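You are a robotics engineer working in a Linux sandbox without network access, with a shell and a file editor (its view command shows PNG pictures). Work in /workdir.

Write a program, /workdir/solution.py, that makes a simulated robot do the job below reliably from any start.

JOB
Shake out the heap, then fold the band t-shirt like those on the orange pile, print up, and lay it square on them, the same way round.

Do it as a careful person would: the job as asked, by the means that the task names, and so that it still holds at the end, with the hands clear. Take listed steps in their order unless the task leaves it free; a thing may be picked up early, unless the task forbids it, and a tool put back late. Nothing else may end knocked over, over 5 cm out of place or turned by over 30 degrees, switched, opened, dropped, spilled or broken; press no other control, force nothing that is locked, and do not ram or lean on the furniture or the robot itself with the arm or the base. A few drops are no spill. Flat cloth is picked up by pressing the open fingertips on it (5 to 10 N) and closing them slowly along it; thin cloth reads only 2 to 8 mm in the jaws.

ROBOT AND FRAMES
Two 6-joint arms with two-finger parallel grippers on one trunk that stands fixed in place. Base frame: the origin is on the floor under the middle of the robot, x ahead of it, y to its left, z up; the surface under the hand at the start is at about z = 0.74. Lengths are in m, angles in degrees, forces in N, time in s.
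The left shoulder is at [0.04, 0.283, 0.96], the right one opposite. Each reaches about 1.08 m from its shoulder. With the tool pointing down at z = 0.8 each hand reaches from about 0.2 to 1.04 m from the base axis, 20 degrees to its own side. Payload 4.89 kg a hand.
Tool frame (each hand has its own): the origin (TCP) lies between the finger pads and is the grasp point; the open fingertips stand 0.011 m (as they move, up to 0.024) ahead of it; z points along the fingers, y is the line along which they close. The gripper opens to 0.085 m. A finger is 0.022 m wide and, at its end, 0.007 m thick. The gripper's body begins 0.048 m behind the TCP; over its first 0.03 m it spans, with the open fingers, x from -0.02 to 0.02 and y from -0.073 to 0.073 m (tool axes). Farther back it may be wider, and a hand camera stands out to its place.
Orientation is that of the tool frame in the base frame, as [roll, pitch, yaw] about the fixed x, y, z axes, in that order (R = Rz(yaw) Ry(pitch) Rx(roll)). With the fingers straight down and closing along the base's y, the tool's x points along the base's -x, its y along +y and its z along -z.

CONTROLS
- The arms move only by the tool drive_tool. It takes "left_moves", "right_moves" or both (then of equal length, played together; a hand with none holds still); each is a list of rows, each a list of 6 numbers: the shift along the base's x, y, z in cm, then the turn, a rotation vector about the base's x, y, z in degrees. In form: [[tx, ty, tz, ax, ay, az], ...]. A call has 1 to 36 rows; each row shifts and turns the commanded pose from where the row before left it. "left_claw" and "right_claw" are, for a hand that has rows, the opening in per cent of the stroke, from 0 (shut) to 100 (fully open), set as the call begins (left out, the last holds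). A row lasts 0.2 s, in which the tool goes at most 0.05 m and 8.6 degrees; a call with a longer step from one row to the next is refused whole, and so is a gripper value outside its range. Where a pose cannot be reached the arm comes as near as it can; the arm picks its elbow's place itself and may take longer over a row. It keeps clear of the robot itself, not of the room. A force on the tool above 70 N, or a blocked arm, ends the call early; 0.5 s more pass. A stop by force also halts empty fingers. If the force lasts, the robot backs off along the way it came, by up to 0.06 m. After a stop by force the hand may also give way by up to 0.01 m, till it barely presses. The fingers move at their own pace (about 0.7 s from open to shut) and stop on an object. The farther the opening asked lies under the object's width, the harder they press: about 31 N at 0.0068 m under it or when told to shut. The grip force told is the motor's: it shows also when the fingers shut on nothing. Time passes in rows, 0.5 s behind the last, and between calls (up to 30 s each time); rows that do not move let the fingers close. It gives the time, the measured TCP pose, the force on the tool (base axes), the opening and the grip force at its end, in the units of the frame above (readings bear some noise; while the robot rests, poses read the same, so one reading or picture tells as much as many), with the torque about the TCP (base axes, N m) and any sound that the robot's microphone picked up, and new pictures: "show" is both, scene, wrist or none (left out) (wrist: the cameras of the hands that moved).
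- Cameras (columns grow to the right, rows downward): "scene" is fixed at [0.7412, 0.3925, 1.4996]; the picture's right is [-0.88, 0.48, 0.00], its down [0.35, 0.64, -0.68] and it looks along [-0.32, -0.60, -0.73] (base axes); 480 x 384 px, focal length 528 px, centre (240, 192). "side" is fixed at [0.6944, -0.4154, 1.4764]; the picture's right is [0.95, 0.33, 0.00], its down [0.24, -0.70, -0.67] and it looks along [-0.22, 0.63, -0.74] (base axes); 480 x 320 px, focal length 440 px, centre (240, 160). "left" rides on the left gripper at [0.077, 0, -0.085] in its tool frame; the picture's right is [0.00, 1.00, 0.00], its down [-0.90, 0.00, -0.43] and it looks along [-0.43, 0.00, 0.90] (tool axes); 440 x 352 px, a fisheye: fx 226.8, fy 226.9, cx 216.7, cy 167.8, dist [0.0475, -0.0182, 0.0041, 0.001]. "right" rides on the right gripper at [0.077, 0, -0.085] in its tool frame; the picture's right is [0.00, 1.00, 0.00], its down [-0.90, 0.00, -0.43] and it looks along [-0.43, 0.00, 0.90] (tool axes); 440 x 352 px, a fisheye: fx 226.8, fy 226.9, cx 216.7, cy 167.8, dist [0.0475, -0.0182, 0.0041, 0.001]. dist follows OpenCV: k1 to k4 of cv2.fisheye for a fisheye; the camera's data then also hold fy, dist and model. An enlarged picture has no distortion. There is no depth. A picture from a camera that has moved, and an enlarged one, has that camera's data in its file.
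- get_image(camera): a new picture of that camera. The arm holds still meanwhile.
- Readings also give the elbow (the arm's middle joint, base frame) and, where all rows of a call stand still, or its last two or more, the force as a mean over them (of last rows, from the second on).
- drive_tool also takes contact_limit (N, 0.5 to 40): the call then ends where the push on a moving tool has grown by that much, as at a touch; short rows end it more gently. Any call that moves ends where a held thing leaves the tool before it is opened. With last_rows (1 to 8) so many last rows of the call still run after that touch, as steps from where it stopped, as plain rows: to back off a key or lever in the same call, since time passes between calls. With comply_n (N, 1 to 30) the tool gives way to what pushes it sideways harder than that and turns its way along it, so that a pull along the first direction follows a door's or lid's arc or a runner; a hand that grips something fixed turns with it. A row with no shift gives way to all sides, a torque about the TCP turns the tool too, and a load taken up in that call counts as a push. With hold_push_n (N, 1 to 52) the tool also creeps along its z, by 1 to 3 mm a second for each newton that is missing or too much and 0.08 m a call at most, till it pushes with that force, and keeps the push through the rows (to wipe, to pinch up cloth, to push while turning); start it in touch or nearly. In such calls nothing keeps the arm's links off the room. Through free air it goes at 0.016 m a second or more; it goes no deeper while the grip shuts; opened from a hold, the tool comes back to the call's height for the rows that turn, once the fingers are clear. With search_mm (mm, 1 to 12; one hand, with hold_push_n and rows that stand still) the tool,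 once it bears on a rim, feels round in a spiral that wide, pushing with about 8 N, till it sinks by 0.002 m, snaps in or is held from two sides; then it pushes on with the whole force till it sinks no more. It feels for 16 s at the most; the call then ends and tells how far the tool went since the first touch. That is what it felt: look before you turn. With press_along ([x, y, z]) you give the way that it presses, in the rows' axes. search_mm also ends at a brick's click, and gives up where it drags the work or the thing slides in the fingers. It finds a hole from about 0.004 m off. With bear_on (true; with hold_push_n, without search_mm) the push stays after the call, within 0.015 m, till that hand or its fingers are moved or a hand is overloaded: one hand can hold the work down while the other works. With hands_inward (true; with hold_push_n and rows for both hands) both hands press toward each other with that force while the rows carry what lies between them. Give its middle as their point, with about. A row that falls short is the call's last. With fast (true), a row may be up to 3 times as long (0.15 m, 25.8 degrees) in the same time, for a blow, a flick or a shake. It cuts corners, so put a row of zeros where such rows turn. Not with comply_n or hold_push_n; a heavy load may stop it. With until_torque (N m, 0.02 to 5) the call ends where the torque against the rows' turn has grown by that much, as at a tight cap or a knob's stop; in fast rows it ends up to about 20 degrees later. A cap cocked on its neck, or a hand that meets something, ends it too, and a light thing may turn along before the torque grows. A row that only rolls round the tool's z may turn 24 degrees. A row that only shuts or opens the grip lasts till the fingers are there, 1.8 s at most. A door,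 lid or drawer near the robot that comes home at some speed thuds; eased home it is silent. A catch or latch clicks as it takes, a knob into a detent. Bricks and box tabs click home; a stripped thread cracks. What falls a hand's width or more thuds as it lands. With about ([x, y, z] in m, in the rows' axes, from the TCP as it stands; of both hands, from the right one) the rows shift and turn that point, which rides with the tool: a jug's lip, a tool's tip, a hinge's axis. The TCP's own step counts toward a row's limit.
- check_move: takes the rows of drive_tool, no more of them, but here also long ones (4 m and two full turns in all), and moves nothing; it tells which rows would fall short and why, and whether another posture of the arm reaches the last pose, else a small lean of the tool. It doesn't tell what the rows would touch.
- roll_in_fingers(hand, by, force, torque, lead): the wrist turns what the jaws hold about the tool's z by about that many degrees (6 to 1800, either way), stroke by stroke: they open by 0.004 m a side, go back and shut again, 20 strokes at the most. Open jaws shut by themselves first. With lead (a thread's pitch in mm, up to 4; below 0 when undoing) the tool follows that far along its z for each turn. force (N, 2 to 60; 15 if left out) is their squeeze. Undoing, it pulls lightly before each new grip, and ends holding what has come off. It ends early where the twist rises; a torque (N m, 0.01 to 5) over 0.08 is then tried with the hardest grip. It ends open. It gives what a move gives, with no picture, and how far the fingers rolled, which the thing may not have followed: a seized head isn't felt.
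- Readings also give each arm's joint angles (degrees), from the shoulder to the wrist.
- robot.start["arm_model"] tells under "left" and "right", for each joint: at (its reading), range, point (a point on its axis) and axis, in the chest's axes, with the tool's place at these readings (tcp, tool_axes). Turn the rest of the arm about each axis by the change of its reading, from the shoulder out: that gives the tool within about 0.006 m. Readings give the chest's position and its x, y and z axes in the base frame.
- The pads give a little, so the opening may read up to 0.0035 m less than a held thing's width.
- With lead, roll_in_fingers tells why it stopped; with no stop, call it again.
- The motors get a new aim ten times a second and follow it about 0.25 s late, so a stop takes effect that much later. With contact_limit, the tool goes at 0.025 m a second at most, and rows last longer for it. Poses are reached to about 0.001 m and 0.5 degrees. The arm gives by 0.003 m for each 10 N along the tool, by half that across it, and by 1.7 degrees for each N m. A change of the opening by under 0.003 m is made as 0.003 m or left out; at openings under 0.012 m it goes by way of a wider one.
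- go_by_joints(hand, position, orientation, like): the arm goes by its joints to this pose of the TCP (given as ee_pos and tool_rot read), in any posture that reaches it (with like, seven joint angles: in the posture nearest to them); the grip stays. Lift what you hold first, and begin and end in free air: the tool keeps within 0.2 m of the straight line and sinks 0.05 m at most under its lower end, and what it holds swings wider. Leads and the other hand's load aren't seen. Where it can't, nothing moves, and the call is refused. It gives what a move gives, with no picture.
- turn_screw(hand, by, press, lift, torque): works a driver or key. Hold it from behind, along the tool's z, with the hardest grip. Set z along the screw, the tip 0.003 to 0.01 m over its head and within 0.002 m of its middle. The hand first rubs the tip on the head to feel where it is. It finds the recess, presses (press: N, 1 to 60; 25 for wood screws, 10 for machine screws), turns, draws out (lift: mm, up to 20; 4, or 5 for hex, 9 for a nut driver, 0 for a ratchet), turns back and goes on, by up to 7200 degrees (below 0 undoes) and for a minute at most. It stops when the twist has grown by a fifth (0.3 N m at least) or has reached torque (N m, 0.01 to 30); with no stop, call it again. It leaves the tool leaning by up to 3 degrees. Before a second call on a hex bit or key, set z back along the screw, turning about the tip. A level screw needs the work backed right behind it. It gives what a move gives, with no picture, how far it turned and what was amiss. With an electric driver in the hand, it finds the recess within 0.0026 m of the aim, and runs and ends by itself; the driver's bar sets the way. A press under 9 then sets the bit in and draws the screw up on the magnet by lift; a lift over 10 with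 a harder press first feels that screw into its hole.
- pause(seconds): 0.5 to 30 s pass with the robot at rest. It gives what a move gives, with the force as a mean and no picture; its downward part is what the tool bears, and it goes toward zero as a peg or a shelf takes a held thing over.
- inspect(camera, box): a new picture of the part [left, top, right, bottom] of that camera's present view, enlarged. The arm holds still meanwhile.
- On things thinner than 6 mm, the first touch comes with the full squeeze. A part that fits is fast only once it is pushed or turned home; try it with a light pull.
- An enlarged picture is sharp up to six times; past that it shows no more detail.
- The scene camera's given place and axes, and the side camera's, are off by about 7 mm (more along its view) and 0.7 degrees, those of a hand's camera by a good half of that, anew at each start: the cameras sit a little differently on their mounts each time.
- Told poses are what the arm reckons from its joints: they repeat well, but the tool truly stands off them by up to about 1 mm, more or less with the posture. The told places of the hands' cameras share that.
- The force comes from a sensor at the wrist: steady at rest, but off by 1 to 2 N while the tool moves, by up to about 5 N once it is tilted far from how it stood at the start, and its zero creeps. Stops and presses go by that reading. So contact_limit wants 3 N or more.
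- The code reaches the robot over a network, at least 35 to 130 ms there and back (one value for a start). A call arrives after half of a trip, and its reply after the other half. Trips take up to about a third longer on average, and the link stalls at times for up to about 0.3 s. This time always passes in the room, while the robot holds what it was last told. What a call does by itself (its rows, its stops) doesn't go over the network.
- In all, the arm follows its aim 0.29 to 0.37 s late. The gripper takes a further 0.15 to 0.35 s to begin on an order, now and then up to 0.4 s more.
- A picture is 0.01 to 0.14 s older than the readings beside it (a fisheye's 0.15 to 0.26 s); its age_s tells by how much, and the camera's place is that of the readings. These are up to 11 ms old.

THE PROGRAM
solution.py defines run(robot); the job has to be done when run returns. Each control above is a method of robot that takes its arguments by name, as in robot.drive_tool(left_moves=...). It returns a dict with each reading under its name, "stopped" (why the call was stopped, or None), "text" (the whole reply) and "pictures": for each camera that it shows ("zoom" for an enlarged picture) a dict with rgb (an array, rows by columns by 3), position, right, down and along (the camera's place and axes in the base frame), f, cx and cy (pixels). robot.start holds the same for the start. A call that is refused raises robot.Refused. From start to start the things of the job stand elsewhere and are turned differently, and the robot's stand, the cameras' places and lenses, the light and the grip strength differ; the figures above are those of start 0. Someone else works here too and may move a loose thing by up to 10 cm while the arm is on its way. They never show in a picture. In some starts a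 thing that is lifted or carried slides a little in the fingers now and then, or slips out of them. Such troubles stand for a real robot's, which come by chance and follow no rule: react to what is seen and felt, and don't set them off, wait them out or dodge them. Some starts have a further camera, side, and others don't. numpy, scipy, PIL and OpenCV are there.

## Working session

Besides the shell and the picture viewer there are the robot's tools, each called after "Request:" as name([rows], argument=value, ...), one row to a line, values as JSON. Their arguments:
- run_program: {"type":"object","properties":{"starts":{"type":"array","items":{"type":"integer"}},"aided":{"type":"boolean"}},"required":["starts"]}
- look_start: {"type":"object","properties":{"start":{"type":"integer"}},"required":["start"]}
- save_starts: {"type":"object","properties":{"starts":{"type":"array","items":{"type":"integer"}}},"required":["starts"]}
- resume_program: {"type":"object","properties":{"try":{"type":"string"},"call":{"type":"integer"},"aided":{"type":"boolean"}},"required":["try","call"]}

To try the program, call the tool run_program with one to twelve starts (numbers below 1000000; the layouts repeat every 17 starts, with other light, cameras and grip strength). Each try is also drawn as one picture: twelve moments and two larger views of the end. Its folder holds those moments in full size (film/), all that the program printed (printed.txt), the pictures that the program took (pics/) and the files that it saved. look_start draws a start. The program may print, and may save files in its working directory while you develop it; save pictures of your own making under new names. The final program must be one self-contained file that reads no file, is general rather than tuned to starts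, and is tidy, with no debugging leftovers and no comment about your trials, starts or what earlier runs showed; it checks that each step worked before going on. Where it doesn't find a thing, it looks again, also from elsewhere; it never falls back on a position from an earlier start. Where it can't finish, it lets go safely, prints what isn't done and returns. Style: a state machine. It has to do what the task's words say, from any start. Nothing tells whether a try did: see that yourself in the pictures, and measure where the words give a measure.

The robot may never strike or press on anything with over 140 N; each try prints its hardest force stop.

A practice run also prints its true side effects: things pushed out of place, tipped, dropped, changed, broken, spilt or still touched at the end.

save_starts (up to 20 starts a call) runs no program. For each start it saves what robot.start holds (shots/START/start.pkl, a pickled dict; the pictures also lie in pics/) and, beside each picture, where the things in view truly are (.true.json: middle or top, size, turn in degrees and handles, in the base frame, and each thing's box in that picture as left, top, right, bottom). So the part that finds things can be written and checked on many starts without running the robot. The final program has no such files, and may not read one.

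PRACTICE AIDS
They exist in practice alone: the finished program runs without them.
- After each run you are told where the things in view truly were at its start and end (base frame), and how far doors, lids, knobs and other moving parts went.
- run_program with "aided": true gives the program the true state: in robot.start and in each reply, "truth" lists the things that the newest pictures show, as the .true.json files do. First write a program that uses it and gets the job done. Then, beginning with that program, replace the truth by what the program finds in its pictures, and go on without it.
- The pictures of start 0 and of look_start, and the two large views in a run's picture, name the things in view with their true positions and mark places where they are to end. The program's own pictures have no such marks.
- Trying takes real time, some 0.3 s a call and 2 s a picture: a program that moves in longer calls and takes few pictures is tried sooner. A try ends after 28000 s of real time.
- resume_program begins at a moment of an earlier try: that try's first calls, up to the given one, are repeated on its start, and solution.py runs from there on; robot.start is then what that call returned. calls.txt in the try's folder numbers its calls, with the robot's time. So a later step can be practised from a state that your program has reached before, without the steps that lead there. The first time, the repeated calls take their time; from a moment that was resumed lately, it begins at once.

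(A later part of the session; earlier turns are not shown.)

```bash
cd /workdir; cat src/b_see.py
```

```text
# ---------------------------------------------------------------- seeing

CELL = 0.003

# Half of the flat shirt's outline, from the middle of the neck: (toward the collar, sideways).
NECK = [(-0.020, 0.), (-0.016, 0.045), (0., 0.080)]
SHOULDER, CUFF_TOP, CUFF_LOW = (-0.060, 0.214), (-0.163, 0.384), (-0.280, 0.310)
ARMPIT, HEM = (-0.273, 0.260), (-0.685, 0.250)
SLEEVE = [NECK[2], SHOULDER, CUFF_TOP, CUFF_LOW, ARMPIT]
COLLAR = [(a, -b) for a, b in NECK[:0:-1]] + NECK[:2]
UPPER_SIDE = COLLAR + SLEEVE
WHOLE_SIDE = UPPER_SIDE + [(-0.36, 0.250), HEM, (HEM[0], 0.)]


def project(pic, points):
    """Pixel columns and rows of base-frame points, and whether the picture shows them."""
    d = points - np.asarray(pic['position'])
    x, y, z = (d @ np.asarray(pic[axis]) for axis in ('right', 'down', 'along'))
    r = np.hypot(x, y) + 1e-9
    t = np.arctan2(r, z)
    if pic.get('model') == 'fisheye':
        k = pic['dist']
        scale = t * (1 + t * t * np.polyval(k[::-1], t * t)) / r
    else:
        scale = 1 / np.maximum(z, 1e-3)
    col = pic['cx'] + pic['f'] * scale * x
    row = pic['cy'] + pic.get('fy', pic['f']) * scale * y
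    rows, cols = np.shape(pic['rgb'])[:2]
    return col, row, (t < 1.05) & (col > 0) & (row > 0) & (col < cols - 1) & (row < rows - 1)


class View:
    """A picture redrawn from straight above, on the plane at height z."""

    def __init__(self, pic, centre, half=0.55, z=TABLE_Z + 0.005):
        self.corner = np.asarray(centre[:2], float) - half
        steps = np.arange(0, 2 * half, CELL)
        x, y = np.meshgrid(self.corner[0] + steps, self.corner[1] + steps)
        self.grid = np.dstack([x, y])
        col, row, shown = project(pic, np.dstack([x, y, np.full_like(x, z)]))
        rgb = cv2.remap(np.float32(pic['rgb']), np.float32(col), np.float32(row), cv2.INTER_LINEAR)
        logs = np.log(cv2.GaussianBlur(rgb, (0, 0), 0.8) + 6)
        self.red = logs[..., 0] - logs[..., 2]
        self.green = logs[..., 1] - logs[..., 2]
        self.light = logs.mean(axis=2)
        self.shown = shown
        self.clear = shown & (row < 1.13 * pic['cy'])  # a hand's fingers hide the rows below
        orange = np.uint8(shown & (self.red > 0.62) & (self.green > 0.25))
        self.orange = cv2.morphologyEx(orange, cv2.MORPH_OPEN, np.ones((3, 3)))

    def cells(self, points):
        return np.int32(np.round((np.asarray(points) - self.corner) / CELL))

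    def sample(self, image, points):
        cell = np.clip(self.cells(points), 0, len(image) - 1)
        return image[cell[..., 1], cell[..., 0]]

    def filled(self, outline):
        return cv2.fillPoly(np.zeros_like(self.orange), [self.cells(outline)], 1)

    def outlines(self, without=None):
        """Outlines of the orange things, the largest first, leaving out a polygon."""
        mask = self.orange if without is None else self.orange & (1 - self.filled(without))
        found = cv2.findContours(mask, cv2.RETR_EXTERNAL, cv2.CHAIN_APPROX_NONE)[0]
        found = sorted(found, key=cv2.contourArea, reverse=True)
        return [c[:, 0] * CELL + self.corner for c in found if cv2.contourArea(c) * CELL ** 2 > 0.012]

    def label(self, outline):
        """The points of the print's white label within an outline."""
        inside = cv2.erode(self.filled(outline), np.ones((5, 5))) > 0
        cloth = inside & (self.orange > 0)
        if not cloth.any():
            return np.zeros((0, 2))
        return self.grid[inside & (self.red < 0.45) & (self.light > np.median(self.light[cloth]) + 0.15)]

    def depth(self, outline):
        """Each cell's distance from an outline, positive inside."""
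        mask = self.filled(outline)
        inner, outer = (cv2.distanceTransform(m, cv2.DIST_L2, 5) for m in (mask, 1 - mask))
        return (inner - outer) * CELL


def centroid(outline):
    m = cv2.moments(np.float32(outline * 1000))
    return np.array([m['m10'], m['m01']]) / m['m00'] / 1000


def edge(points, axis, place, sign, spread=0.006):
    """How far an outline reaches across `axis`, to the side `sign`, at a place along it."""
    near = points[abs(points[:, axis] - place) < spread, 1 - axis]
    if not len(near):
        raise Trouble('the shirt is not shaped as expected')
    return sign * np.max(sign * near)


def edge_line(points, places, sign):
    """A straight line through one long side of an outline."""
    return np.poly1d(np.polyfit(places, [edge(points, 0, place, sign) for place in places], 1))


def changed(before, now, point):
    """The share of the area round a point in which two views disagree about the cloth."""
    near = now.clear & (np.linalg.norm(now.grid - point, axis=2) < 0.06)
    slack = np.ones((9, 9))
    was_cloth = before.sample(cv2.erode(before.orange, slack), now.grid) > 0
    was_bare = before.sample(cv2.dilate(before.orange, slack), now.grid) == 0
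    wrong = np.where(now.orange > 0, was_bare, was_cloth)
    return wrong[near].mean() if near.any() else 0.


def fit_shape(view, outline, shape, side=1):
    """Lay a part of the flat shirt's edge on an outline. Gives the neck's frame and the misfit."""
    corners = np.array(shape)
    probes, wanted = [], []
    for a, b in zip(corners, corners[1:]):
        inward = left_of(unit(b - a))
        for point in np.linspace(a, b, max(2, int(np.linalg.norm(b - a) / 0.025) + 1), endpoint=False):
            probes += [point + 0.008 * inward, point - 0.008 * inward]
            wanted += [0.008, -0.008]
    probes = np.array(probes) * [1, side]
    middle = probes.mean(axis=0)
    depth = view.depth(outline)
    centre, angle = centroid(outline), 0.
    for reach, step, swing, turn in ((0.3, 0.02, 180, 8), (0.024, 0.006, 8, 2), (0.006, 0.002, 2, 0.5)):
        shifts = np.arange(-reach, reach + 1e-6, step)
        places = centre + np.dstack(np.meshgrid(shifts, shifts)).reshape(-1, 1, 2)
        tries = []
        for a in angle + np.arange(-swing, swing + 1e-6, turn):
            found = view.sample(depth, places + Frame((0, 0), a).world(probes - middle))
            cost = np.minimum(abs(found - wanted), 0.03).mean(axis=1)
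            tries.append((cost.min(), a, cost.argmin()))
        misfit, angle, best = min(tries)
        centre = places[best, 0]
    return Frame(centre - Frame((0, 0), angle).world(middle), wrap(angle)), misfit


def find_pile(view, near, without=None):
    """The rectangle of the folded shirts nearest to a place, pointing to their collar."""
    boxes = []
    for outline in view.outlines(without):
        label = view.label(outline)
        if len(label) * CELL ** 2 > 0.002:
            boxes.append(Box(outline, centroid(outline) - label.mean(axis=0)))
    boxes = [box for box in boxes if 0.3 < box.length < 0.42 and 0.23 < box.width < 0.33 and box.fill > 0.8]
    return min(boxes, key=lambda box: np.linalg.norm(box.origin - near), default=None)


def find_table(view, heap, pile):
    """The frame of the work place: on the table's front edge, pointing to the back."""
    cloth = view.filled(heap) | view.orange
    grown = cv2.dilate(cloth, np.ones((9, 9))) > 0
    ring = (cv2.dilate(view.filled(heap), np.ones((31, 31))) > 0) & ~grown & view.shown
    red, green, light = (channel - np.median(channel[ring]) for channel in (view.red, view.green, view.light))
    top = view.shown & (cv2.GaussianBlur(red, (0, 0), 1.5) < 0.09) & (abs(green) < 0.2) & (light > -0.55)
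    top = cv2.morphologyEx(np.uint8(top | grown), cv2.MORPH_CLOSE, np.ones((3, 3)))
    top = cv2.morphologyEx(top, cv2.MORPH_OPEN, np.ones((15, 15)))
    parts = cv2.connectedComponents(top)[1]
    middle = centroid(heap)
    top = np.uint8(parts == view.sample(parts, middle))
    rim = (top > cv2.erode(top, np.ones((3, 3)))) & (cv2.erode(np.uint8(view.shown), np.ones((7, 7))) > 0)
    rim = view.grid[rim]

    def straightness(angle):
        local = Frame(middle, angle).local(rim)
        return sum((np.histogram(c, np.arange(-1, 1, 0.008))[0] ** 2).sum() for c in local.T)

    angle = max(np.arange(0, 90, 0.5), key=straightness)
    axes = max((Frame(middle, angle + 90 * k) for k in range(4)), key=lambda f: f.left @ (pile.origin - middle))

    def room(starts, direction):
        steps = np.arange(0, 0.6, CELL)[:, None]
        return np.median([np.argmin(view.sample(top, s + steps * direction)) for s in starts]) * CELL

    end = -room([axes.at(a, 0) for a in np.linspace(-0.12, 0.06, 7)], -axes.left)
    front = -room([axes.at(0, end + b) for b in np.linspace(0.05, 0.25, 7)], -axes.ahead)
    if end > -0.1 or front > -0.1:
        return None
    return Frame(axes.at(front, end + 0.4), wrap(axes.angle))
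```

```bash
cd /workdir; cat src/c_arm.py; cat dev/hook.py dev/var.py dev/build.sh
```

```text
# ---------------------------------------------------------------- arms
# A pose is [x, y, z, yaw, tilt] of the shut fingertips. At yaw 0 the fingers close along the base's y;
# tilt tips them forward. Near the ends of its reach a hand also leans away from or toward its arm's base.

UP = np.array([0., 0., 1.])
RAISE = np.array([0., 0., 1., 0., 0.])
STILL = [0.] * 6
TIP = 0.0232
SIDE = {'left': 1, 'right': -1}
BASE = {hand: np.array([0.06, 0.42 * side, 0.96]) for hand, side in SIDE.items()}
LONGEST, NEAREST = 0.798, 0.31
PINCH_CLAW = 55


def turning(axis, degrees):
    return cv2.Rodrigues(np.asarray(axis, float) * math.radians(degrees))[0]


def tool_axes(hand, pose, lean=0.):
    out = unit(pose[:2] - BASE[hand][:2])
    return (turning([out[1], -out[0], 0], lean) @ turning(UP, pose[3]) @ turning([0, -1, 0], pose[4])
            @ np.diag([-1., 1., -1.]))


def tool_point(pose, axes):
    return pose[:3] - TIP * axes[:, 2] + UP * (0.011 * abs(axes[2, 0]) + 0.025 * abs(axes[2, 1]))


def extension(hand, pose, lean=0.):
    """How far the arm has to stretch, and how far its wrist is from the axis of its base."""
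    axes = tool_axes(hand, pose, lean)
    wrist = tool_point(pose, axes) - 0.242 * axes[:, 2] - BASE[hand]
    radius = math.hypot(wrist[0], wrist[1])
    plane = math.atan2(wrist[1], wrist[0]) + SIDE[hand] * math.asin(min(1., 0.134 / radius))
    normal = SIDE[hand] * np.array([math.sin(plane), -math.cos(plane), 0])
    forearm_end = wrist - 0.134 * normal - 0.1 * SIDE[hand] * unit(np.cross(normal, axes[:, 2]))
    return np.linalg.norm(forearm_end), radius


def distance(hand, point):
    return np.linalg.norm(point[..., :2] - BASE[hand][:2], axis=-1)


def lean_for(hand, pose):
    """The least lean with which a pose lies within the arm's reach."""
    stretch, radius = extension(hand, pose)
    if radius < NEAREST:
        return next((a for a in range(-2, -50, -2) if extension(hand, pose, a)[1] >= NEAREST), -50)
    best = (stretch, 0)
    for lean in range(3, 112, 3):
        if best[0] < LONGEST:
            break
        best = min(best, (extension(hand, pose, lean)[0], lean))
    return best[1]


def pinch_pose(hand, point, yaw, tilt=0., z=TABLE_Z):
    """A pose within reach, near the asked one, in which both fingertips meet the table together."""
    off = wrap(yaw - heading(point - BASE[hand][:2]))
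    forward = 1 if abs(off) < 90 else -1
    spare = abs(off) if forward > 0 else 180 - abs(off)
    choices = []
    for swing in range(0, 91, 10):
        for extra in range(-35, 36, 5):
            pose = np.r_[point, z, yaw - np.sign(off) * forward * min(swing, spare), tilt + extra]
            stretch, radius = extension(hand, pose)
            if stretch < LONGEST and radius >= NEAREST and abs(pose[4]) <= 36:
                choices.append((swing + abs(extra), pose))
        if choices and min(cost for cost, _ in choices) <= swing + 10:
            break
    if not choices:
        raise Trouble('the cloth is out of reach')
    return min(choices, key=lambda choice: choice[0])[1]


def look_pose(hand, point, z, yaw):
    """A pose at height z whose camera has the point in the middle of its clear view."""
    pose = np.r_[point, z, yaw, 0.]
    for _ in range(8):
        axes = tool_axes(hand, pose, lean_for(hand, pose))
        camera = tool_point(pose, axes) + axes @ [0.077, 0, -0.085]
        ray = axes @ [-0.165, 0, 0.986]
        seen = camera + ray * (TABLE_Z - camera[2]) / min(ray[2], -0.5)
        pose[:2] += 0.4 * (point - seen[:2])
    return pose


class Arms:
    """Moves the hands along paths of poses and keeps track of what they hold."""

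    def __init__(self, robot):
        self.robot = robot
        self.last = robot.start
        self.holding = set()
        self.point, self.axes, self.pose, self.lean = {}, {}, {}, {}
        for hand in HANDS:
            self.pose[hand] = np.zeros(5)
            self.read(hand)
            self.pose[hand][3] = heading(self.axes[hand][:, 1]) - 90
            self.lean[hand] = 0

    def read(self, hand):
        self.point[hand] = np.array(self.last[hand + '_ee_pos'], float)
        self.axes[hand] = Rotation.from_euler('xyz', self.last[hand + '_tool_rot'], degrees=True).as_matrix()
        self.pose[hand][:3] += self.point[hand] - tool_point(self.pose[hand], self.axes[hand])

    def rows(self, paths, speed):
        """Rows that lead the hands through their poses together. A pose may leave out its last numbers."""
        scale = 3 if speed > 0.245 else 1
        rows = {hand: [] for hand in paths}
        for index in range(max(map(len, paths.values()))):
            goals, leans, count = {}, {}, 1
            for hand, path in paths.items():
                goal = self.pose[hand].copy()
                if index < len(path):
                    goal[:len(path[index])] = path[index]
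                goals[hand], leans[hand] = goal, lean_for(hand, goal)
                change = np.r_[goal - self.pose[hand], leans[hand] - self.lean[hand]]
                count = max(count, math.ceil(np.linalg.norm(change[:3]) / (0.2 * speed) - 1e-6),
                            math.ceil(np.linalg.norm(change[3:]) / (8.2 * scale)))
            for share in np.arange(1, count + 1) / count:
                steps = {}
                for hand in paths:
                    pose = self.pose[hand] + share * (goals[hand] - self.pose[hand])
                    lean = self.lean[hand] + share * (leans[hand] - self.lean[hand])
                    needed = lean_for(hand, pose)
                    if needed:
                        lean = max(lean, needed) if needed > 0 else min(lean, needed)
                    axes = tool_axes(hand, pose, lean)
                    point = tool_point(pose, axes)
                    turn = Rotation.from_matrix(axes @ self.axes[hand].T).as_rotvec(degrees=True)
                    steps[hand] = np.r_[100 * (point - self.point[hand]), turn]
                    self.point[hand], self.axes[hand] = point, axes
                size = max(max(np.linalg.norm(s[:3]) / 4.99, np.linalg.norm(s[3:]) / 8.55) for s in steps.values())
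                parts = max(1, math.ceil(size / scale))
                for hand in paths:
                    rows[hand] += [np.round(steps[hand] / parts, 4).tolist()] * parts
            self.pose.update(goals)
            self.lean.update(leans)
        return rows

    def drive(self, rows, claw=None, **options):
        if claw is not None:
            options.update({hand + '_claw': claw for hand in rows if hand not in self.holding})
        self.last = self.robot.drive_tool(**{hand + '_moves': rows[hand] for hand in rows}, **options)
        return self.last

    def move(self, speed=0.24, rest=0, claw=None, look=False, press=False, contact_limit=None, **paths):
        """Go along the paths; `claw` is for the empty hands. Gives the moved hands' pictures if asked."""
        rows = {hand: moves + [STILL] * rest for hand, moves in self.rows(paths, speed).items()}
        goals = {hand: [self.pose[hand].copy()] for hand in paths}
        options = {'contact_limit': contact_limit} if contact_limit else {'fast': speed > 0.245}
        count = max(map(len, rows.values()))
        for first in range(0, count, 36):
            show = 'wrist' if look and first + 36 >= count else 'none'
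            reply = self.drive({hand: rows[hand][first:first + 36] for hand in rows}, claw, show=show, **options)
            if reply['stopped']:
                break
        miss = max(np.linalg.norm(self.point[hand] - reply[hand + '_ee_pos']) for hand in paths)
        if reply['stopped'] or miss > (0.02 if press else 0.003):
            for hand in paths:
                self.read(hand)
        self.check_hold()
        if contact_limit or not (reply['stopped'] or miss > 0.02):
            return reply.get('pictures')
        if speed > 0.245 and not self.holding & set(paths):
            return self.move(0.2, 1, claw, look, **goals)
        raise Trouble('a move ended early')

    def gripped(self, hand):
        return self.last[hand + '_opening'] >= 0.001

    def check_hold(self):
        lost = {hand for hand in self.holding if not self.gripped(hand)}
        self.holding -= lost
        if lost:
            raise Trouble('the cloth is not in the fingers')

    def claws(self, hands, claw):
        self.drive({hand: [STILL] for hand in hands}, claw)

    def release(self, *hands):
        self.holding -= set(hands)
        self.claws(hands, PINCH_CLAW)

    def pinch(self, poses, view, middle, firm=False):
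        """Pinch up the cloth at the poses, provided that it still lies as in the view.

        A hand that comes up empty tries again a little nearer to the cloth's middle.
        """
        pictures = self.move(0.55, claw=PINCH_CLAW, look=True,
                             **{hand: [pose + 0.07 * RAISE] for hand, pose in poses.items()})
        if min(changed(view, View(pictures[hand], pose, 0.07), pose[:2]) for hand, pose in poses.items()) > 0.25:
            raise Moved('the cloth was moved')
        for hand in poses:
            self.read(hand)
        empty = dict(poses)
        for _ in range(3):
            self.move(press=True, **{hand: [pose + h * RAISE for h in (0.02, 0.005, 0)] for hand, pose in empty.items()})
            self.claws(empty, 0)
            weak = [hand for hand in empty if self.gripped(hand) and self.last[hand + '_finger_force'] < 8]
            if firm and weak:
                self.move(press=True, **{hand: [empty[hand] + 0.003 * RAISE] for hand in weak})
                self.claws(weak, 17)
                self.claws(weak, 0)
            self.holding |= {hand for hand in empty if self.gripped(hand)}
            empty = {hand: pose for hand, pose in empty.items() if hand not in self.holding}
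            if not empty:
                return
            self.move(rest=2, claw=PINCH_CLAW, **{hand: [pose + 0.03 * RAISE] for hand, pose in empty.items()})
            empty = {hand: pose + np.r_[0.008 * unit(middle - pose[:2]), -0.001, 0, 0] for hand, pose in empty.items()}
        raise Trouble('the cloth could not be pinched up')

    def span(self):
        return np.linalg.norm(self.pose['left'][:3] - self.pose['right'][:3])




# ---- development hooks
import time
LOG=open('log.txt','w'); DEV={}
LAY={0:0.2172,1:-0.0494,2:0.1049,3:0.1436,4:0.1371,5:0.0835,6:0.1151,7:0.3316,8:0.3356,9:0.1293,10:0.4488,11:0.1902,12:0.4494,13:0.2977,14:0.1028,15:0.2201,16:0.1841}
def log(*a): print(*a,file=LOG,flush=True)
def dbg(*a,zoom=None,say=False):
    log('   *',*a)
    if say: print(*a)
    if zoom: DEV['robot'].inspect(camera=zoom,box=[70,0,370,220])
class Spy:
    def __init__(s,r): s.r=r; s.start=r.start; s.Refused=r.Refused; s.n=0; s.clock=r.start['clock']
    def __getattr__(s,name):
        def call(**kw):
            import sys
            t=time.time(); r=getattr(s.r,name)(**kw); s.n+=1; f=sys._getframe(1); tags=[]
            while f and f.f_code.co_name not in ('run','_run'):
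                if f.f_code.co_name not in ('drive','move'): tags.append(f.f_code.co_name)
                f=f.f_back
            o=f"[{s.n}] {'/'.join(tags[::-1])}"
            if name=='drive_tool':
                o+=f" n{len(kw.get('left_moves') or kw.get('right_moves'))} clk {r['clock']} (+{r['clock']-s.clock:.1f}) real {time.time()-t:.0f}"; s.clock=r['clock']
                if r['stopped']: o+=' STOP '+r['stopped'][:120]
                for h in HANDS:
                    if h+'_moves' in kw: o+=f" | {h[0]} {r[h+'_ee_pos']} F{r[h+'_ft_force']} op {r[h+'_opening']} ff {r[h+'_finger_force']}"
            else: o+=' '+name
            if name in ('drive_tool','check_move'): o+=' '+' '.join(l for l in r['text'].split('\n') if not l.startswith(('clock','left_','right_','chest','stopped')) and 'joints allow' not in l)
            for x in r.get('truth',[]) if r.get('pictures') else []:
                if x['name']=='band t-shirt': o+='\n      T '+str({a:b for a,b in x.items() if a not in ('name','box')})
            log(o); return r
        return call
_changed=changed
def changed(*a):
    v=_changed(*a); log('   * changed',round(float(v),3)); return v
_drive=Arms.drive
def drive(s,rows,claw=None,**o):
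    import sys
    if sys._getframe(2).f_code.co_name=='fold_length' and len(s.holding)==2:
        try:
            r=s.robot.check_move(**{h+'_moves':rows[h] for h in rows}); log('   * keys',{a:b for a,b in r.items() if a!='text' and not a.startswith(('left_','right_','chest'))})
        except Exception as e: log('check_move',e)
    return _drive(s,rows,claw,**o)
Arms.drive=drive
_run=run
def run(robot):
    y=robot.start['left_ee_pos'][1]; k=min(LAY,key=lambda k:abs(LAY[k]-y))
    globals().update(VAR.get(k,{})); log('layout',k,VAR.get(k)); DEV['robot']=Spy(robot)
    _run(DEV['robot'])
def V(i,h,c,l): return dict(TIP_INSET=i,HEM_OUT=h,CARRY=c,CARRY_LIFT=l)
VAR={0:V(.03,True,'corner',.02),2:V(.045,False,'corner',.02),3:V(.06,True,'mid',.06),4:V(.03,False,'corner',.05),5:V(.045,True,'mid',.06),
7:V(.06,False,'mid',.10),8:V(.03,True,'mid',.10),9:V(.045,False,'mid',.06),10:V(.06,True,'corner',.05),12:V(.03,False,'corner',.02),13:V(.045,True,'corner',.05),15:V(.06,False,'mid',.10),16:V(.045,True,'mid',.08)}
cd /workdir; cat src/a_geo.py src/b_see.py src/c_arm.py src/d_job.py dev/hook.py dev/var.py > solution.py
```

```bash
cd /workdir; cat -n src/d_job.py
```

```text
     1	# ---------------------------------------------------------------- the job
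     2	
     3	TIP_INSET = 0.045
     4	SHOULDER_GRIP = 0.163
     5	FAR_FOLD = 0.41
     6	LONG_ALLOWANCE = 0.006
     7	SLEEVE_ALLOWANCE = 0.012
     8	CUFF_TIP = True
     9	ROLL = 0.09
    10	LAY_SPEED = 0.2
    11	TABLE_FRONT = -0.25
    12	PARK = np.array([0.45, -0.62, 1.12, 0., 0.])
    13	
    14	
    15	def arc(start, end, rise, z_start, z_end):
    16	    """Points of a flattened half circle from one place on the table to another."""
    17	    radius = np.linalg.norm(end - start) / 2
    18	    angles = np.radians([30, 60, 90, 120, 150, 168, 180])
    19	    shares = (1 - np.cos(angles)) / 2
    20	    return [np.r_[start + s * (end - start), z_start + s * (z_end - z_start) + rise * radius * math.sin(a)]
    21	            for s, a in zip(shares, angles)]
    22	
    23	
    24	def shortening(height):
    25	    """How much nearer the ends of the cloth come along the table when one of them is dragged at a height."""
    26	    return 1.05 * height ** 1.55
    27	
    28	
    29	class Job:
    30	    """Each state is a method that does one step and gives the next state."""
    31	
    32	    width = 0.278
    33	    length = 0.358
    34	
    35	    def __init__(self, robot):
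    36	        self.robot = robot
    37	        self.arms = Arms(robot)
    38	        self.table = self.work = self.pile = self.pack = None
    39	        self.picture = self.view = self.outline = self.shirt = self.grip = None
    40	        self.pushes = []
    41	        self.rounds = 0
    42	
    43	    # -- helpers
    44	
    45	    def see_shirt(self, picture, near, z=TABLE_Z + 0.005):
    46	        self.picture, self.view = picture, View(picture, near, z=z)
    47	        outlines = self.view.outlines(without=self.pile.corners(0.025))
    48	        if not outlines:
    49	            raise Trouble('the shirt is not in sight')
    50	        self.outline = max(outlines, key=lambda o: cv2.pointPolygonTest(np.float32(o), tuple(map(float, near)), True))
    51	        self.shirt = centroid(self.outline)
    52	
    53	    def print_shows(self):
    54	        return len(self.view.label(self.outline)) * CELL ** 2 > 0.0006
    55	
    56	    def look(self, point, height=1.3, z=TABLE_Z + 0.005):
    57	        """Raise the empty hands, and look at the shirt with the right one and at the pile with the left one."""
    58	        goals = {'left': look_pose('left', self.pile.origin, 1.17, self.work.angle),
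    59	                 'right': look_pose('right', point, height, self.work.angle)}
    60	        paths = {}
    61	        for hand, goal in goals.items():
    62	            pose = self.arms.pose[hand]
    63	            paths[hand] = [np.r_[pose[:2], max(pose[2], 0.9)], goal]
    64	        pictures = self.arms.move(0.55, rest=1, claw=100, look=True, **paths)
    65	        view = View(pictures['left'], self.pile.origin, 0.4, PILE_Z - 0.004)
    66	        self.pile = find_pile(view, self.pile.origin, self.pack and self.pack.corners(0.015)) or self.pile
    67	        self.see_shirt(pictures['right'], point, z)
    68	
    69	    def tauten(self, most):
    70	        """Part the hands till the cloth pulls. Gives their places along the table for a light tension."""
    71	        arms, work = self.arms, self.work
    72	        more = (most - arms.span()) / 2
    73	        if more > 0:
    74	            arms.move(contact_limit=3.5, **{hand: [arms.pose[hand][:2] + SIDE[hand] * more * work.left] for hand in HANDS})
    75	        return [work.local(arms.pose[hand][:2])[1] - 0.007 * SIDE[hand] for hand in HANDS]
    76	
    77	    def pinch_end(self, points, angle, z):
    78	        """Pinch the corners of the cloth's end that faces `angle`, the left hand reaching past the right one."""
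    79	        poses = {'left': pinch_pose('left', points['left'], angle - 90, 0, z),
    80	                 'right': pinch_pose('right', points['right'], angle - 60, 25, z)}
    81	        aside = np.r_[0.17 * unit(BASE['right'][:2] - points['right']), 0.14, 0, 0]
    82	        self.arms.move(0.45, claw=PINCH_CLAW, left=[poses['left'] + 0.2 * RAISE], right=[poses['right'] + aside])
    83	        self.arms.pinch(poses, self.view, self.shirt)
    84	        return poses
    85	
    86	    def withdraw(self, direction):
    87	        """Let go, and raise the hands a little beyond the edge that they held."""
    88	        arms = self.arms
    89	        arms.release(*HANDS)
    90	        away = np.r_[0.015 * direction, 0, 0, 0]
    91	        arms.move(0.4, **{hand: [arms.pose[hand] + away + h * RAISE for h in (0.02, 0.14)] for hand in HANDS})
    92	
    93	    def push_pile(self, shift):
    94	        """Slide the pile along one of its own axes with the open left hand."""
    95	        arms, pile = self.arms, self.pile
    96	        way = unit(pile.world(shift) - pile.origin)
    97	        side = pile.origin - (abs(unit(shift)) @ (pile.length / 2, pile.width / 2) + 0.003) * way
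    98	        yaw, tilt = heading(way), 33
    99	        if way @ unit(pile.origin - BASE['left'][:2]) < 0:
   100	            yaw, tilt = heading(-way), -tilt
   101	        start, end = side - 0.04 * way, side + np.linalg.norm(shift) * way
   102	        arms.move(0.55, claw=100, left=[np.r_[arms.pose['left'][:2], max(arms.pose['left'][2], 0.93)],
   103	                                        np.r_[start, 0.9, yaw, tilt]])
   104	        arms.move(left=[np.r_[start, 0.76], np.r_[start + 0.01 * way, 0.735]])
   105	        arms.move(0.12, left=[np.r_[end, 0.735], np.r_[end - 0.02 * way, 0.74]])
   106	        pile.origin = pile.world(shift)
   107	        arms.move(0.5, left=[np.r_[end - 0.05 * way, 0.92]])
   108	
   109	    def return_pile(self):
   110	        while self.pushes:
   111	            self.push_pile(-self.pushes.pop())
   112	
   113	    # -- states
   114	
   115	    def survey(self):
   116	        """Find the heap, the pile and the table."""
   117	        for left, right in (((0.55, 0.5), (0.66, -0.15)), ((0.75, 0.25), (0.55, -0.5)), ((0.45, 0.75), (0.75, 0.1))):
   118	            places = {'left': np.array(left), 'right': np.array(right)}
   119	            pictures = self.arms.move(0.55, rest=1, claw=100, look=True,
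   120	                                      **{hand: [look_pose(hand, places[hand], 1.3, 0)] for hand in HANDS})
   121	            for hand in HANDS:
   122	                self.pile = self.pile or find_pile(View(pictures[hand], places[hand], 0.7, PILE_Z - 0.004), places[hand])
   123	            if self.pile is None:
   124	                continue
   125	            try:
   126	                self.see_shirt(pictures['right'], places['right'])
   127	            except Trouble:
   128	                continue
   129	            self.work = Frame(self.shirt, self.pile.angle)
   130	            self.look(self.shirt)
   131	            self.table = find_table(self.view, self.outline, self.pile)
   132	            if self.table:
   133	                self.work = self.table
   134	                return self.choose_tip
   135	        raise Trouble('the heap, the pile or the table was not found')
   136	
   137	    def assess(self):
   138	        """Look at the shirt, and go on with the step that it is ready for."""
   139	        self.pack = None
   140	        self.look(self.shirt, 1.33)
   141	        box = Box(self.outline, self.work.left)
   142	        dbg('assess', round(box.angle, 1), round(box.length, 3), round(box.width, 3), round(box.fill, 3), self.print_shows(), zoom='right')
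   143	        square = abs(box.width - self.width) < 0.06 and box.fill > 0.8
   144	        if self.print_shows():
   145	            if square and abs(box.length - self.length) < 0.07:
   146	                return self.fetch_pile
   147	        elif square and 0.62 < box.length < 0.75:
   148	            return self.fold_length
   149	        else:
   150	            neck, misfit = fit_shape(self.view, self.outline, WHOLE_SIDE)
   151	            dbg('flat', round(misfit, 4), neck.angle, self.work.local(neck.origin).round(3))
   152	            if misfit < 0.0125 and neck.ahead @ self.work.left > 0.9:
   153	                return self.fold_side
   154	        return self.choose_tip
   155	
   156	    def choose_tip(self):
   157	        """Choose where to lift the shirt: at its left shoulder if that can be told, else where it sticks out most."""
   158	        fits = {side: fit_shape(self.view, self.outline, UPPER_SIDE, side) for side in (1, -1)} if self.rounds else {}
   159	        side = min(fits, key=lambda s: fits[s][1], default=None)
   160	        if side and fits[side][1] < 0.008:
   161	            neck = fits[side][0]
   162	            wanted = -1 if self.print_shows() else 1
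   163	            point = neck.at(-0.11, 0.25 * side) if side == wanted else neck.at(-0.055, 0.095 * wanted)
   164	            if self.view.sample(self.view.orange, point) and distance('left', point) < 1.02:
   165	                self.grip = point, neck.angle + 90
   166	                return self.lift
   167	        reached = self.outline[distance('left', self.outline) < 1.02]
   168	        if not len(reached):
   169	            raise Trouble('the shirt is out of reach')
   170	        tip = reached[np.argmax(np.linalg.norm(reached - self.shirt, axis=1))]
   171	        inward = unit(self.shirt - tip)
   172	        self.grip = tip + TIP_INSET * inward, heading(inward)
   173	        return self.lift
   174	
   175	    def lift(self):
   176	        """Lift the shirt by one point till it hangs free, and lay out its lowest end as a tail."""
   177	        arms, work = self.arms, self.work
   178	        self.rounds += 1
   179	        point, yaw = self.grip
   180	        azimuth = heading(point - BASE['left'][:2])
   181	        arms.move(0.6, right=[PARK])
   182	        arms.pinch({'left': pinch_pose('left', point, azimuth + wrap(2 * (yaw - azimuth)) / 2)}, self.view, self.shirt, True)
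   183	        start = work.local((0, 0))[1] - 0.06
   184	        arms.move(0.45, rest=1, left=[np.r_[point, 1.0], work.pose(0.14, start, 1.55, -45)])
   185	        pictures = arms.move(0.4, look=True, claw=100,
   186	                             left=[work.pose(0.18, start + 0.12, 1.47, -55), work.pose(0.31, start + 0.6, 1.15, -90)],
   187	                             right=[[0.5, -0.5, 1.15], work.pose(0.15, start + 0.02, 1.12, 90, -10)])
   188	        self.see_shirt(pictures['right'], work.at(0.2, start + 0.25))
   189	        return self.take_tail
   190	
   191	    def take_tail(self):
   192	        """Take the tail's tip, spread the shirt between the hands and lay it down."""
   193	        arms, work = self.arms, self.work
   194	        held = arms.pose['left']
   195	        tip = self.outline[np.argmax(np.linalg.norm(self.outline - held[:2], axis=1) * (
   196	            work.local(self.outline)[:, 1] < work.local(held[:2])[1] - 0.2))]
   197	        inward = unit(held[:2] - tip)
   198	        arms.pinch({'right': pinch_pose('right', tip + 0.02 * inward, heading(inward))}, self.view, held[:2], True)
   199	        half = (arms.span() + 0.05) / 2
   200	        arms.move(0.4, left=[held + 0.05 * RAISE, work.pose(0.1, 0.12 + half, 1.28, -90)],
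   201	                  right=[arms.pose['right'] + 0.16 * RAISE, work.pose(0.1, 0.12 - half, 1.28, 90)])
   202	        left, right = self.tauten(0.86)
   203	        arms.move(0.35, left=[work.pose(*p, -90) for p in ((0.05, left, 1.2), (0.3, left, 1.0), (0.36, left - 0.07, 0.82))],
   204	                  right=[work.pose(*p, 90) for p in ((0.05, right, 1.2), (0.32, right, 0.96), (0.43, right + 0.05, 0.78))])
   205	        arms.release('left')
   206	        return self.find_shoulder
   207	
   208	    def find_shoulder(self):
   209	        """Go on if a shoulder lies free and the hem corner below it is held; else lift the shirt by another point."""
   210	        arms, work = self.arms, self.work
   211	        point = work.at(0.22, 0.15)
   212	        pictures = arms.move(0.55, rest=1, claw=100, look=True, left=[
   213	            np.r_[arms.pose['left'][:2] + 0.04 * work.left, 0.95], look_pose('left', point, 1.17, work.angle - 20)])
   214	        self.see_shirt(pictures['left'], point)
   215	        fits = {side: fit_shape(self.view, self.outline, UPPER_SIDE, side) for side in (1, -1)}
   216	        side = min(fits, key=lambda s: fits[s][1])
   217	        neck, misfit = fits[side]
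   218	        held = arms.pose['right'][:2]
   219	        dbg('diag', side, round(misfit, 4), self.print_shows(), neck.angle, neck.local(held).round(3))
   220	        if misfit < 0.008 and side == 1 and np.linalg.norm(neck.local(held) - HEM) < 0.22:
   221	            reach = edge(neck.local(self.outline), 1, SHOULDER_GRIP, 1)
   222	            self.grip = neck.at(reach - 0.016, SHOULDER_GRIP), wrap(neck.angle + 170)
   223	            return self.shake
   224	        if misfit < 0.006:
   225	            self.grip = neck.at(-0.11, 0.25 * side), neck.angle + 90
   226	        else:
   227	            tip = extreme(self.outline, work.left) if self.rounds % 2 else held
   228	            near = self.outline[abs(np.linalg.norm(self.outline - tip, axis=1) - 0.08) < 0.02]
   229	            self.grip = (near.mean(axis=0) if len(near) else tip), work.angle + 90
   230	        arms.release('right')
   231	        arms.move(0.5, right=[arms.pose['right'] + 0.15 * RAISE])
   232	        return self.lift
   233	
   234	    def shake(self):
   235	        """Hold the shirt by a shoulder and the hem, shake it and lay it print down with that side folded in."""
   236	        arms, work = self.arms, self.work
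   237	        arms.pinch({'left': pinch_pose('left', *self.grip)}, self.view, self.shirt, True)
   238	        half = min(arms.span(), 0.57) / 2
   239	        high = {'left': 1.29, 'right': 1.37}
   240	        arms.move(0.4, **{hand: [np.r_[arms.pose[hand][:2], 0.96],
   241	                                 work.pose(0.05, SIDE[hand] * half, high[hand], -90 * SIDE[hand])] for hand in HANDS})
   242	        along = dict(zip(HANDS, self.tauten(0.65)))
   243	
   244	        def path(hand, *places):
   245	            return [np.r_[work.at(ahead, along[hand]), z] for ahead, z in places]
   246	
   247	        arms.move(0.65, rest=2, **{hand: path(hand, *((a, high[hand]) for a in (0.15, 0, 0.15, 0, -0.19))) for hand in HANDS})
   248	        far = FAR_FOLD
   249	        arms.move(0.3, left=path('left', (-0.16, 1.25), (far - 0.04, 0.80), (far, 0.76), (far, 0.752)),
   250	                  right=path('right', (-0.16, 1.33), (far - 0.01, 0.86), (far + 0.045, 0.81), (far + 0.01, 0.825),
   251	                             (far - 0.04, 0.80), (far - 0.065, 0.757)))
   252	        arms.release(*HANDS)
   253	        self.shirt = work.at(0.15, 0.03)
   254	        return self.assess
   255	
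   256	    def fold_side(self):
   257	        """Fold the near side over, by the cuff and the hem corner."""
   258	        arms, work = self.arms, self.work
   259	        neck = fit_shape(self.view, self.outline, UPPER_SIDE + [(-0.45, 0.25)])[0]
   260	        shape = neck.local(self.outline)
   261	        far = edge_line(shape, np.linspace(-0.08, -0.6, 14), -1)
   262	        dbg('far', far(-0.08).round(3), far(-0.6).round(3))
   263	        grips = {'left': extreme(shape, (0.1, 1)) - ((0.008, 0.016) if CUFF_TIP else (0.03, 0.028)),
   264	                 'right': extreme(shape, (-1, 1)) + (0.02, -0.016)}
   265	        grips['right'][1] -= max(0., 0.032 - self.table.local(neck.world(grips['right']))[0])
   266	        width = {'left': self.width + SLEEVE_ALLOWANCE, 'right': self.width - 0.006}
   267	        yaws = {'left': neck.angle - 90 - 90 * (not CUFF_TIP) - 90 * CUFF_TIP, 'right': neck.angle}
   268	        if not CUFF_TIP:
   269	            yaws['left'] = neck.angle - 90
   270	        yaws['right'] = neck.angle - 90 + 90
   271	        arms.pinch({hand: pinch_pose(hand, neck.world(grips[hand]), yaws[hand]) for hand in HANDS}, self.view, self.shirt)
   272	        pull = max(0.02, work.local(neck.at(-0.6, far(-0.6) + self.width))[0] - 0.05)
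   273	        paths = {}
   274	        for hand, (along, across) in grips.items():
   275	            start = neck.at(along, across + pull)
   276	            end = neck.at(along, 2 * (far(along) + width[hand]) - across + pull)
   277	            paths[hand] = [np.r_[neck.at(along, across + 0.01), 0.755], np.r_[start, 0.76]] + arc(start, end, 0.8, 0.76, 0.758)
   278	        arms.move(0.3, **paths)
   279	        arms.release(*HANDS)
   280	        self.shirt = neck.at(-0.34, pull)
   281	        return self.assess
   282	
   283	    def fold_length(self):
   284	        """Roll the collar half over the hem half, so that the print comes on top and the sleeves stay inside."""
   285	        arms = self.arms
   286	        self.see_shirt(self.picture, self.shirt, TABLE_Z + 0.01)
   287	        box = Box(self.outline, self.work.left)
   288	        shape = box.local(self.outline)
   289	        top = shape[:, 0].max()
   290	        near, far = (edge_line(shape, np.linspace(top - 0.07, top - 0.62, 14), sign) for sign in (1, -1))
   291	        middle = (near + far) / 2
   292	        strip = Frame(box.at(top, middle(top)), box.angle + math.degrees(middle[1]))
   293	        shape = strip.local(self.outline)
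   294	        dbg('widths', [(edge(shape, 0, s, 1) - edge(shape, 0, s, -1)).round(3).item() for s in (-0.06, -0.1, -0.2, -0.3, -0.4, -0.5, -0.6)])
   295	        starts, ends = {}, {}
   296	        for hand in HANDS:
   297	            across = edge(shape, 0, -0.07, -SIDE[hand]) + 0.024 * SIDE[hand]
   298	            along = edge(shape, 1, across, 1) - 0.014
   299	            starts[hand] = strip.at(along, across)
   300	            ends[hand] = strip.at(2 * (LONG_ALLOWANCE - self.length) - along, across - 0.003 * SIDE[hand])
   301	
   302	        # The strip is first drawn along itself, so far that the left hand can finish the fold.
   303	        steps = np.arange(0.04, 0.45, 0.01)
   304	        shift = next((s for s in steps if distance('left', ends['left'] + s * strip.ahead) < 1.02), steps[-1])
   305	        room = max([0.] + [s for s in steps if distance('right', starts['right'] + s * strip.ahead) < 1.04])
   306	        height = next(h for h in np.arange(0.12, 0.6, 0.01) if shortening(h) >= shift - room)
   307	        lead = shift - shortening(height)
   308	        dbg('shift', round(shift, 3), 'lead', round(lead, 3), 'height', round(height, 2), 'strip', strip.origin.round(3), round(strip.angle, 1))
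   309	        self.pinch_end(starts, strip.angle, TABLE_Z + 0.001)
   310	        paths = {}
   311	        for hand in HANDS:
   312	            start, end = Frame(starts[hand], strip.angle), Frame(ends[hand] + shift * strip.ahead, strip.angle)
   313	            paths[hand] = [np.r_[start.at(0, 0), 0.76], np.r_[start.at(0.3 * lead, 0), TABLE_Z + 0.8 * height],
   314	                           np.r_[start.at(lead, 0), TABLE_Z + height], np.r_[start.at(lead - height, 0), TABLE_Z + ROLL],
   315	                           np.r_[end.at(0.2, 0), TABLE_Z + ROLL], np.r_[end.at(0.04, 0), TABLE_Z + 0.05],
   316	                           np.r_[end.at(0, 0), 0.764]]
   317	        arms.move(**paths)
   318	        self.withdraw(-strip.ahead)
   319	        self.shirt = strip.at(shift - 1.5 * self.length, 0)
   320	        return self.assess
   321	
   322	    def measure_pack(self):
   323	        self.see_shirt(self.picture, self.shirt, TABLE_Z + 0.018)
   324	        label = self.view.label(self.outline)
   325	        self.pack = pack = Box(self.outline, -self.work.left)
   326	        dbg('pack', round(pack.angle, 1), round(pack.length, 3), round(pack.width, 3), round(pack.fill, 3), pack.local(label).mean(0).round(3), round(len(label) * CELL ** 2, 4))
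   327	
   328	    def fetch_pile(self):
   329	        """If both hands cannot reach over the pile, slide it nearer."""
   330	        self.measure_pack()
   331	        pile, pack = self.pile, self.pack
   332	        rim = np.vstack([np.linspace(a, b, 20) for a, b in zip(pack.corners(), np.roll(pack.corners(), 1, axis=0))])
   333	
   334	        def cost(shift):
   335	            moved = Frame(pile.world(shift), pile.angle)
   336	            stretch = max(distance(hand, moved.at(pile.length / 2 + 0.03, 0.115 * SIDE[hand])) for hand in HANDS)
   337	            gap = np.max(abs(moved.local(rim)) - (pile.length / 2, pile.width / 2), axis=1).min()
   338	            overhang = TABLE_FRONT + 0.12 - self.table.local(moved.origin)[0]
   339	            blocked = np.any(shift) and (gap < 0.045 or overhang > 0)
   340	            return 100 * blocked + 30 * max(0, stretch - 1.045) + max(0, stretch - 1) + 0.1 * np.count_nonzero(shift) + 0.3 * abs(shift).sum()
   341	
   342	        shift = min((np.array([-a, -b]) for a in np.arange(0, 0.2, 0.02) for b in np.arange(0, 0.4, 0.02)), key=cost)
   343	        dbg('pile', pile.origin.round(3), round(pile.angle, 1), round(pile.length, 3), round(pile.width, 3), 'shift', shift.round(2), round(cost(shift), 3))
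   344	        for push in np.diag(shift)[::-1]:
   345	            if np.any(push):
   346	                self.arms.move(0.6, right=[PARK])
   347	                self.push_pile(push)
   348	                self.pushes.append(push)
   349	        return self.carry
   350	
   351	    def carry(self):
   352	        """Lift the folded shirt by the corners of its fold, and lay it on the pile from the collar's end."""
   353	        arms = self.arms
   354	        self.look(self.shirt, 1.2)
   355	        self.measure_pack()
   356	        pile, pack = self.pile, self.pack
   357	        dbg('pile', pile.origin.round(3), round(pile.angle, 1), round(pile.length, 3), round(pile.width, 3))
   358	        shape = pack.local(self.outline)
   359	        back = -pack.length / 2
   360	        corners = {}
   361	        for hand in HANDS:
   362	            across = edge(shape, 0, back + 0.04, SIDE[hand]) - 0.03 * SIDE[hand]
   363	            corners[hand] = np.array([edge(shape, 1, across, -1) + 0.014, across])
   364	        points = {hand: pack.world(corners[hand]) for hand in HANDS}
   365	        bar = Frame((points['left'] + points['right']) / 2, heading(points['left'] - points['right']) - 90)
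   366	        half = np.linalg.norm(points['left'] - points['right']) / 2
   367	        poses = self.pinch_end(points, wrap(bar.angle + 180), TABLE_Z + 0.003)
   368	        turn = wrap(pile.angle - bar.angle)
   369	
   370	        def paths(*places):
   371	            return {hand: [np.r_[Frame(middle, bar.angle + share * turn).at(0, half * SIDE[hand]), z,
   372	                                 poses[hand][3] + share * turn, poses[hand][4] * (1 - share)]
   373	                           for middle, z, share in places] for hand in HANDS}
   374	
   375	        far, near = pile.length / 2 + 0.03, back + 0.02
   376	        above = bar.at(0.1, 0)
   377	        arms.move(0.3, rest=3, look=True, **paths((bar.origin, 0.78, 0), (above, 1.1, 0.1), (above, 1.17, 0.3),
   378	                  ((above + pile.at(far, 0)) / 2, 1.17, 0.7), (pile.at(far, 0), 1.17, 1)))
   379	        dbg('hang', scene=True)
   380	        arms.move(LAY_SPEED, **paths((pile.at(far - 0.02, 0), 1.145, 1), (pile.at(near + 0.05, 0), PILE_Z + 0.065, 1),
   381	                  (pile.at(near, 0), PILE_Z + 0.014, 1)))
   382	        self.withdraw(-pile.ahead)
   383	        return self.tidy
   384	
   385	    def tidy(self):
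   386	        """Put the pile back in its place, and look at the result."""
   387	        self.arms.move(0.6, right=[PARK])
   388	        self.return_pile()
   389	        pile = self.pile
   390	        pictures = self.arms.move(0.55, rest=1, claw=100, look=True, left=[look_pose('left', pile.origin, 1.17, pile.angle)])
   391	        view = View(pictures['left'], pile.origin, 0.4, PILE_Z + 0.01)
   392	        outline = view.outlines()[0]
   393	        shape = pile.local(outline)
   394	        label = pile.local(view.label(outline))
   395	        dbg('final', shape.min(0).round(3), shape.max(0).round(3), label.mean(0).round(3), round(len(label) * CELL ** 2, 4), pile.origin.round(3), round(pile.angle, 1), zoom='left', say=True)
   396	        return None
   397	
   398	    def recover(self):
   399	        """Set down what is held, put the pile back, and begin again from how the shirt lies."""
   400	        arms, work = self.arms, self.work
   401	        if len(arms.holding) == 1 and arms.pose[min(arms.holding)][2] > 0.9:
   402	            hand, = arms.holding
   403	            other = HANDS[1 - HANDS.index(hand)]
   404	            arms.move(0.5, **{other: [arms.pose[other] + 0.1 * RAISE, [0.45, 0.62 * SIDE[other], 1.2]]})
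   405	            arms.move(0.4, **{hand: [np.r_[work.at(0.15, -0.15 * SIDE[hand]), 1.5], np.r_[work.at(0.25, 0.2 * SIDE[hand]), 0.85]]})
   406	        arms.release(*HANDS)
   407	        self.return_pile()
   408	        self.shirt = work.at(0.2, 0.)
   409	        return self.assess
   410	
   411	
   412	def run(robot):
   413	    job = Job(robot)
   414	    state = job.survey
   415	    troubles = 0
   416	    while state:
   417	        try:
   418	            state = state()
   419	        except Trouble as trouble:
   420	            dbg('TROUBLE', state.__name__, trouble, say=True)
   421	            troubles += 1
   422	            state = job.recover if troubles < 3 else None
   423	        if job.rounds >= 2 and state == job.lift:
   424	            break
   425	
   426	
```

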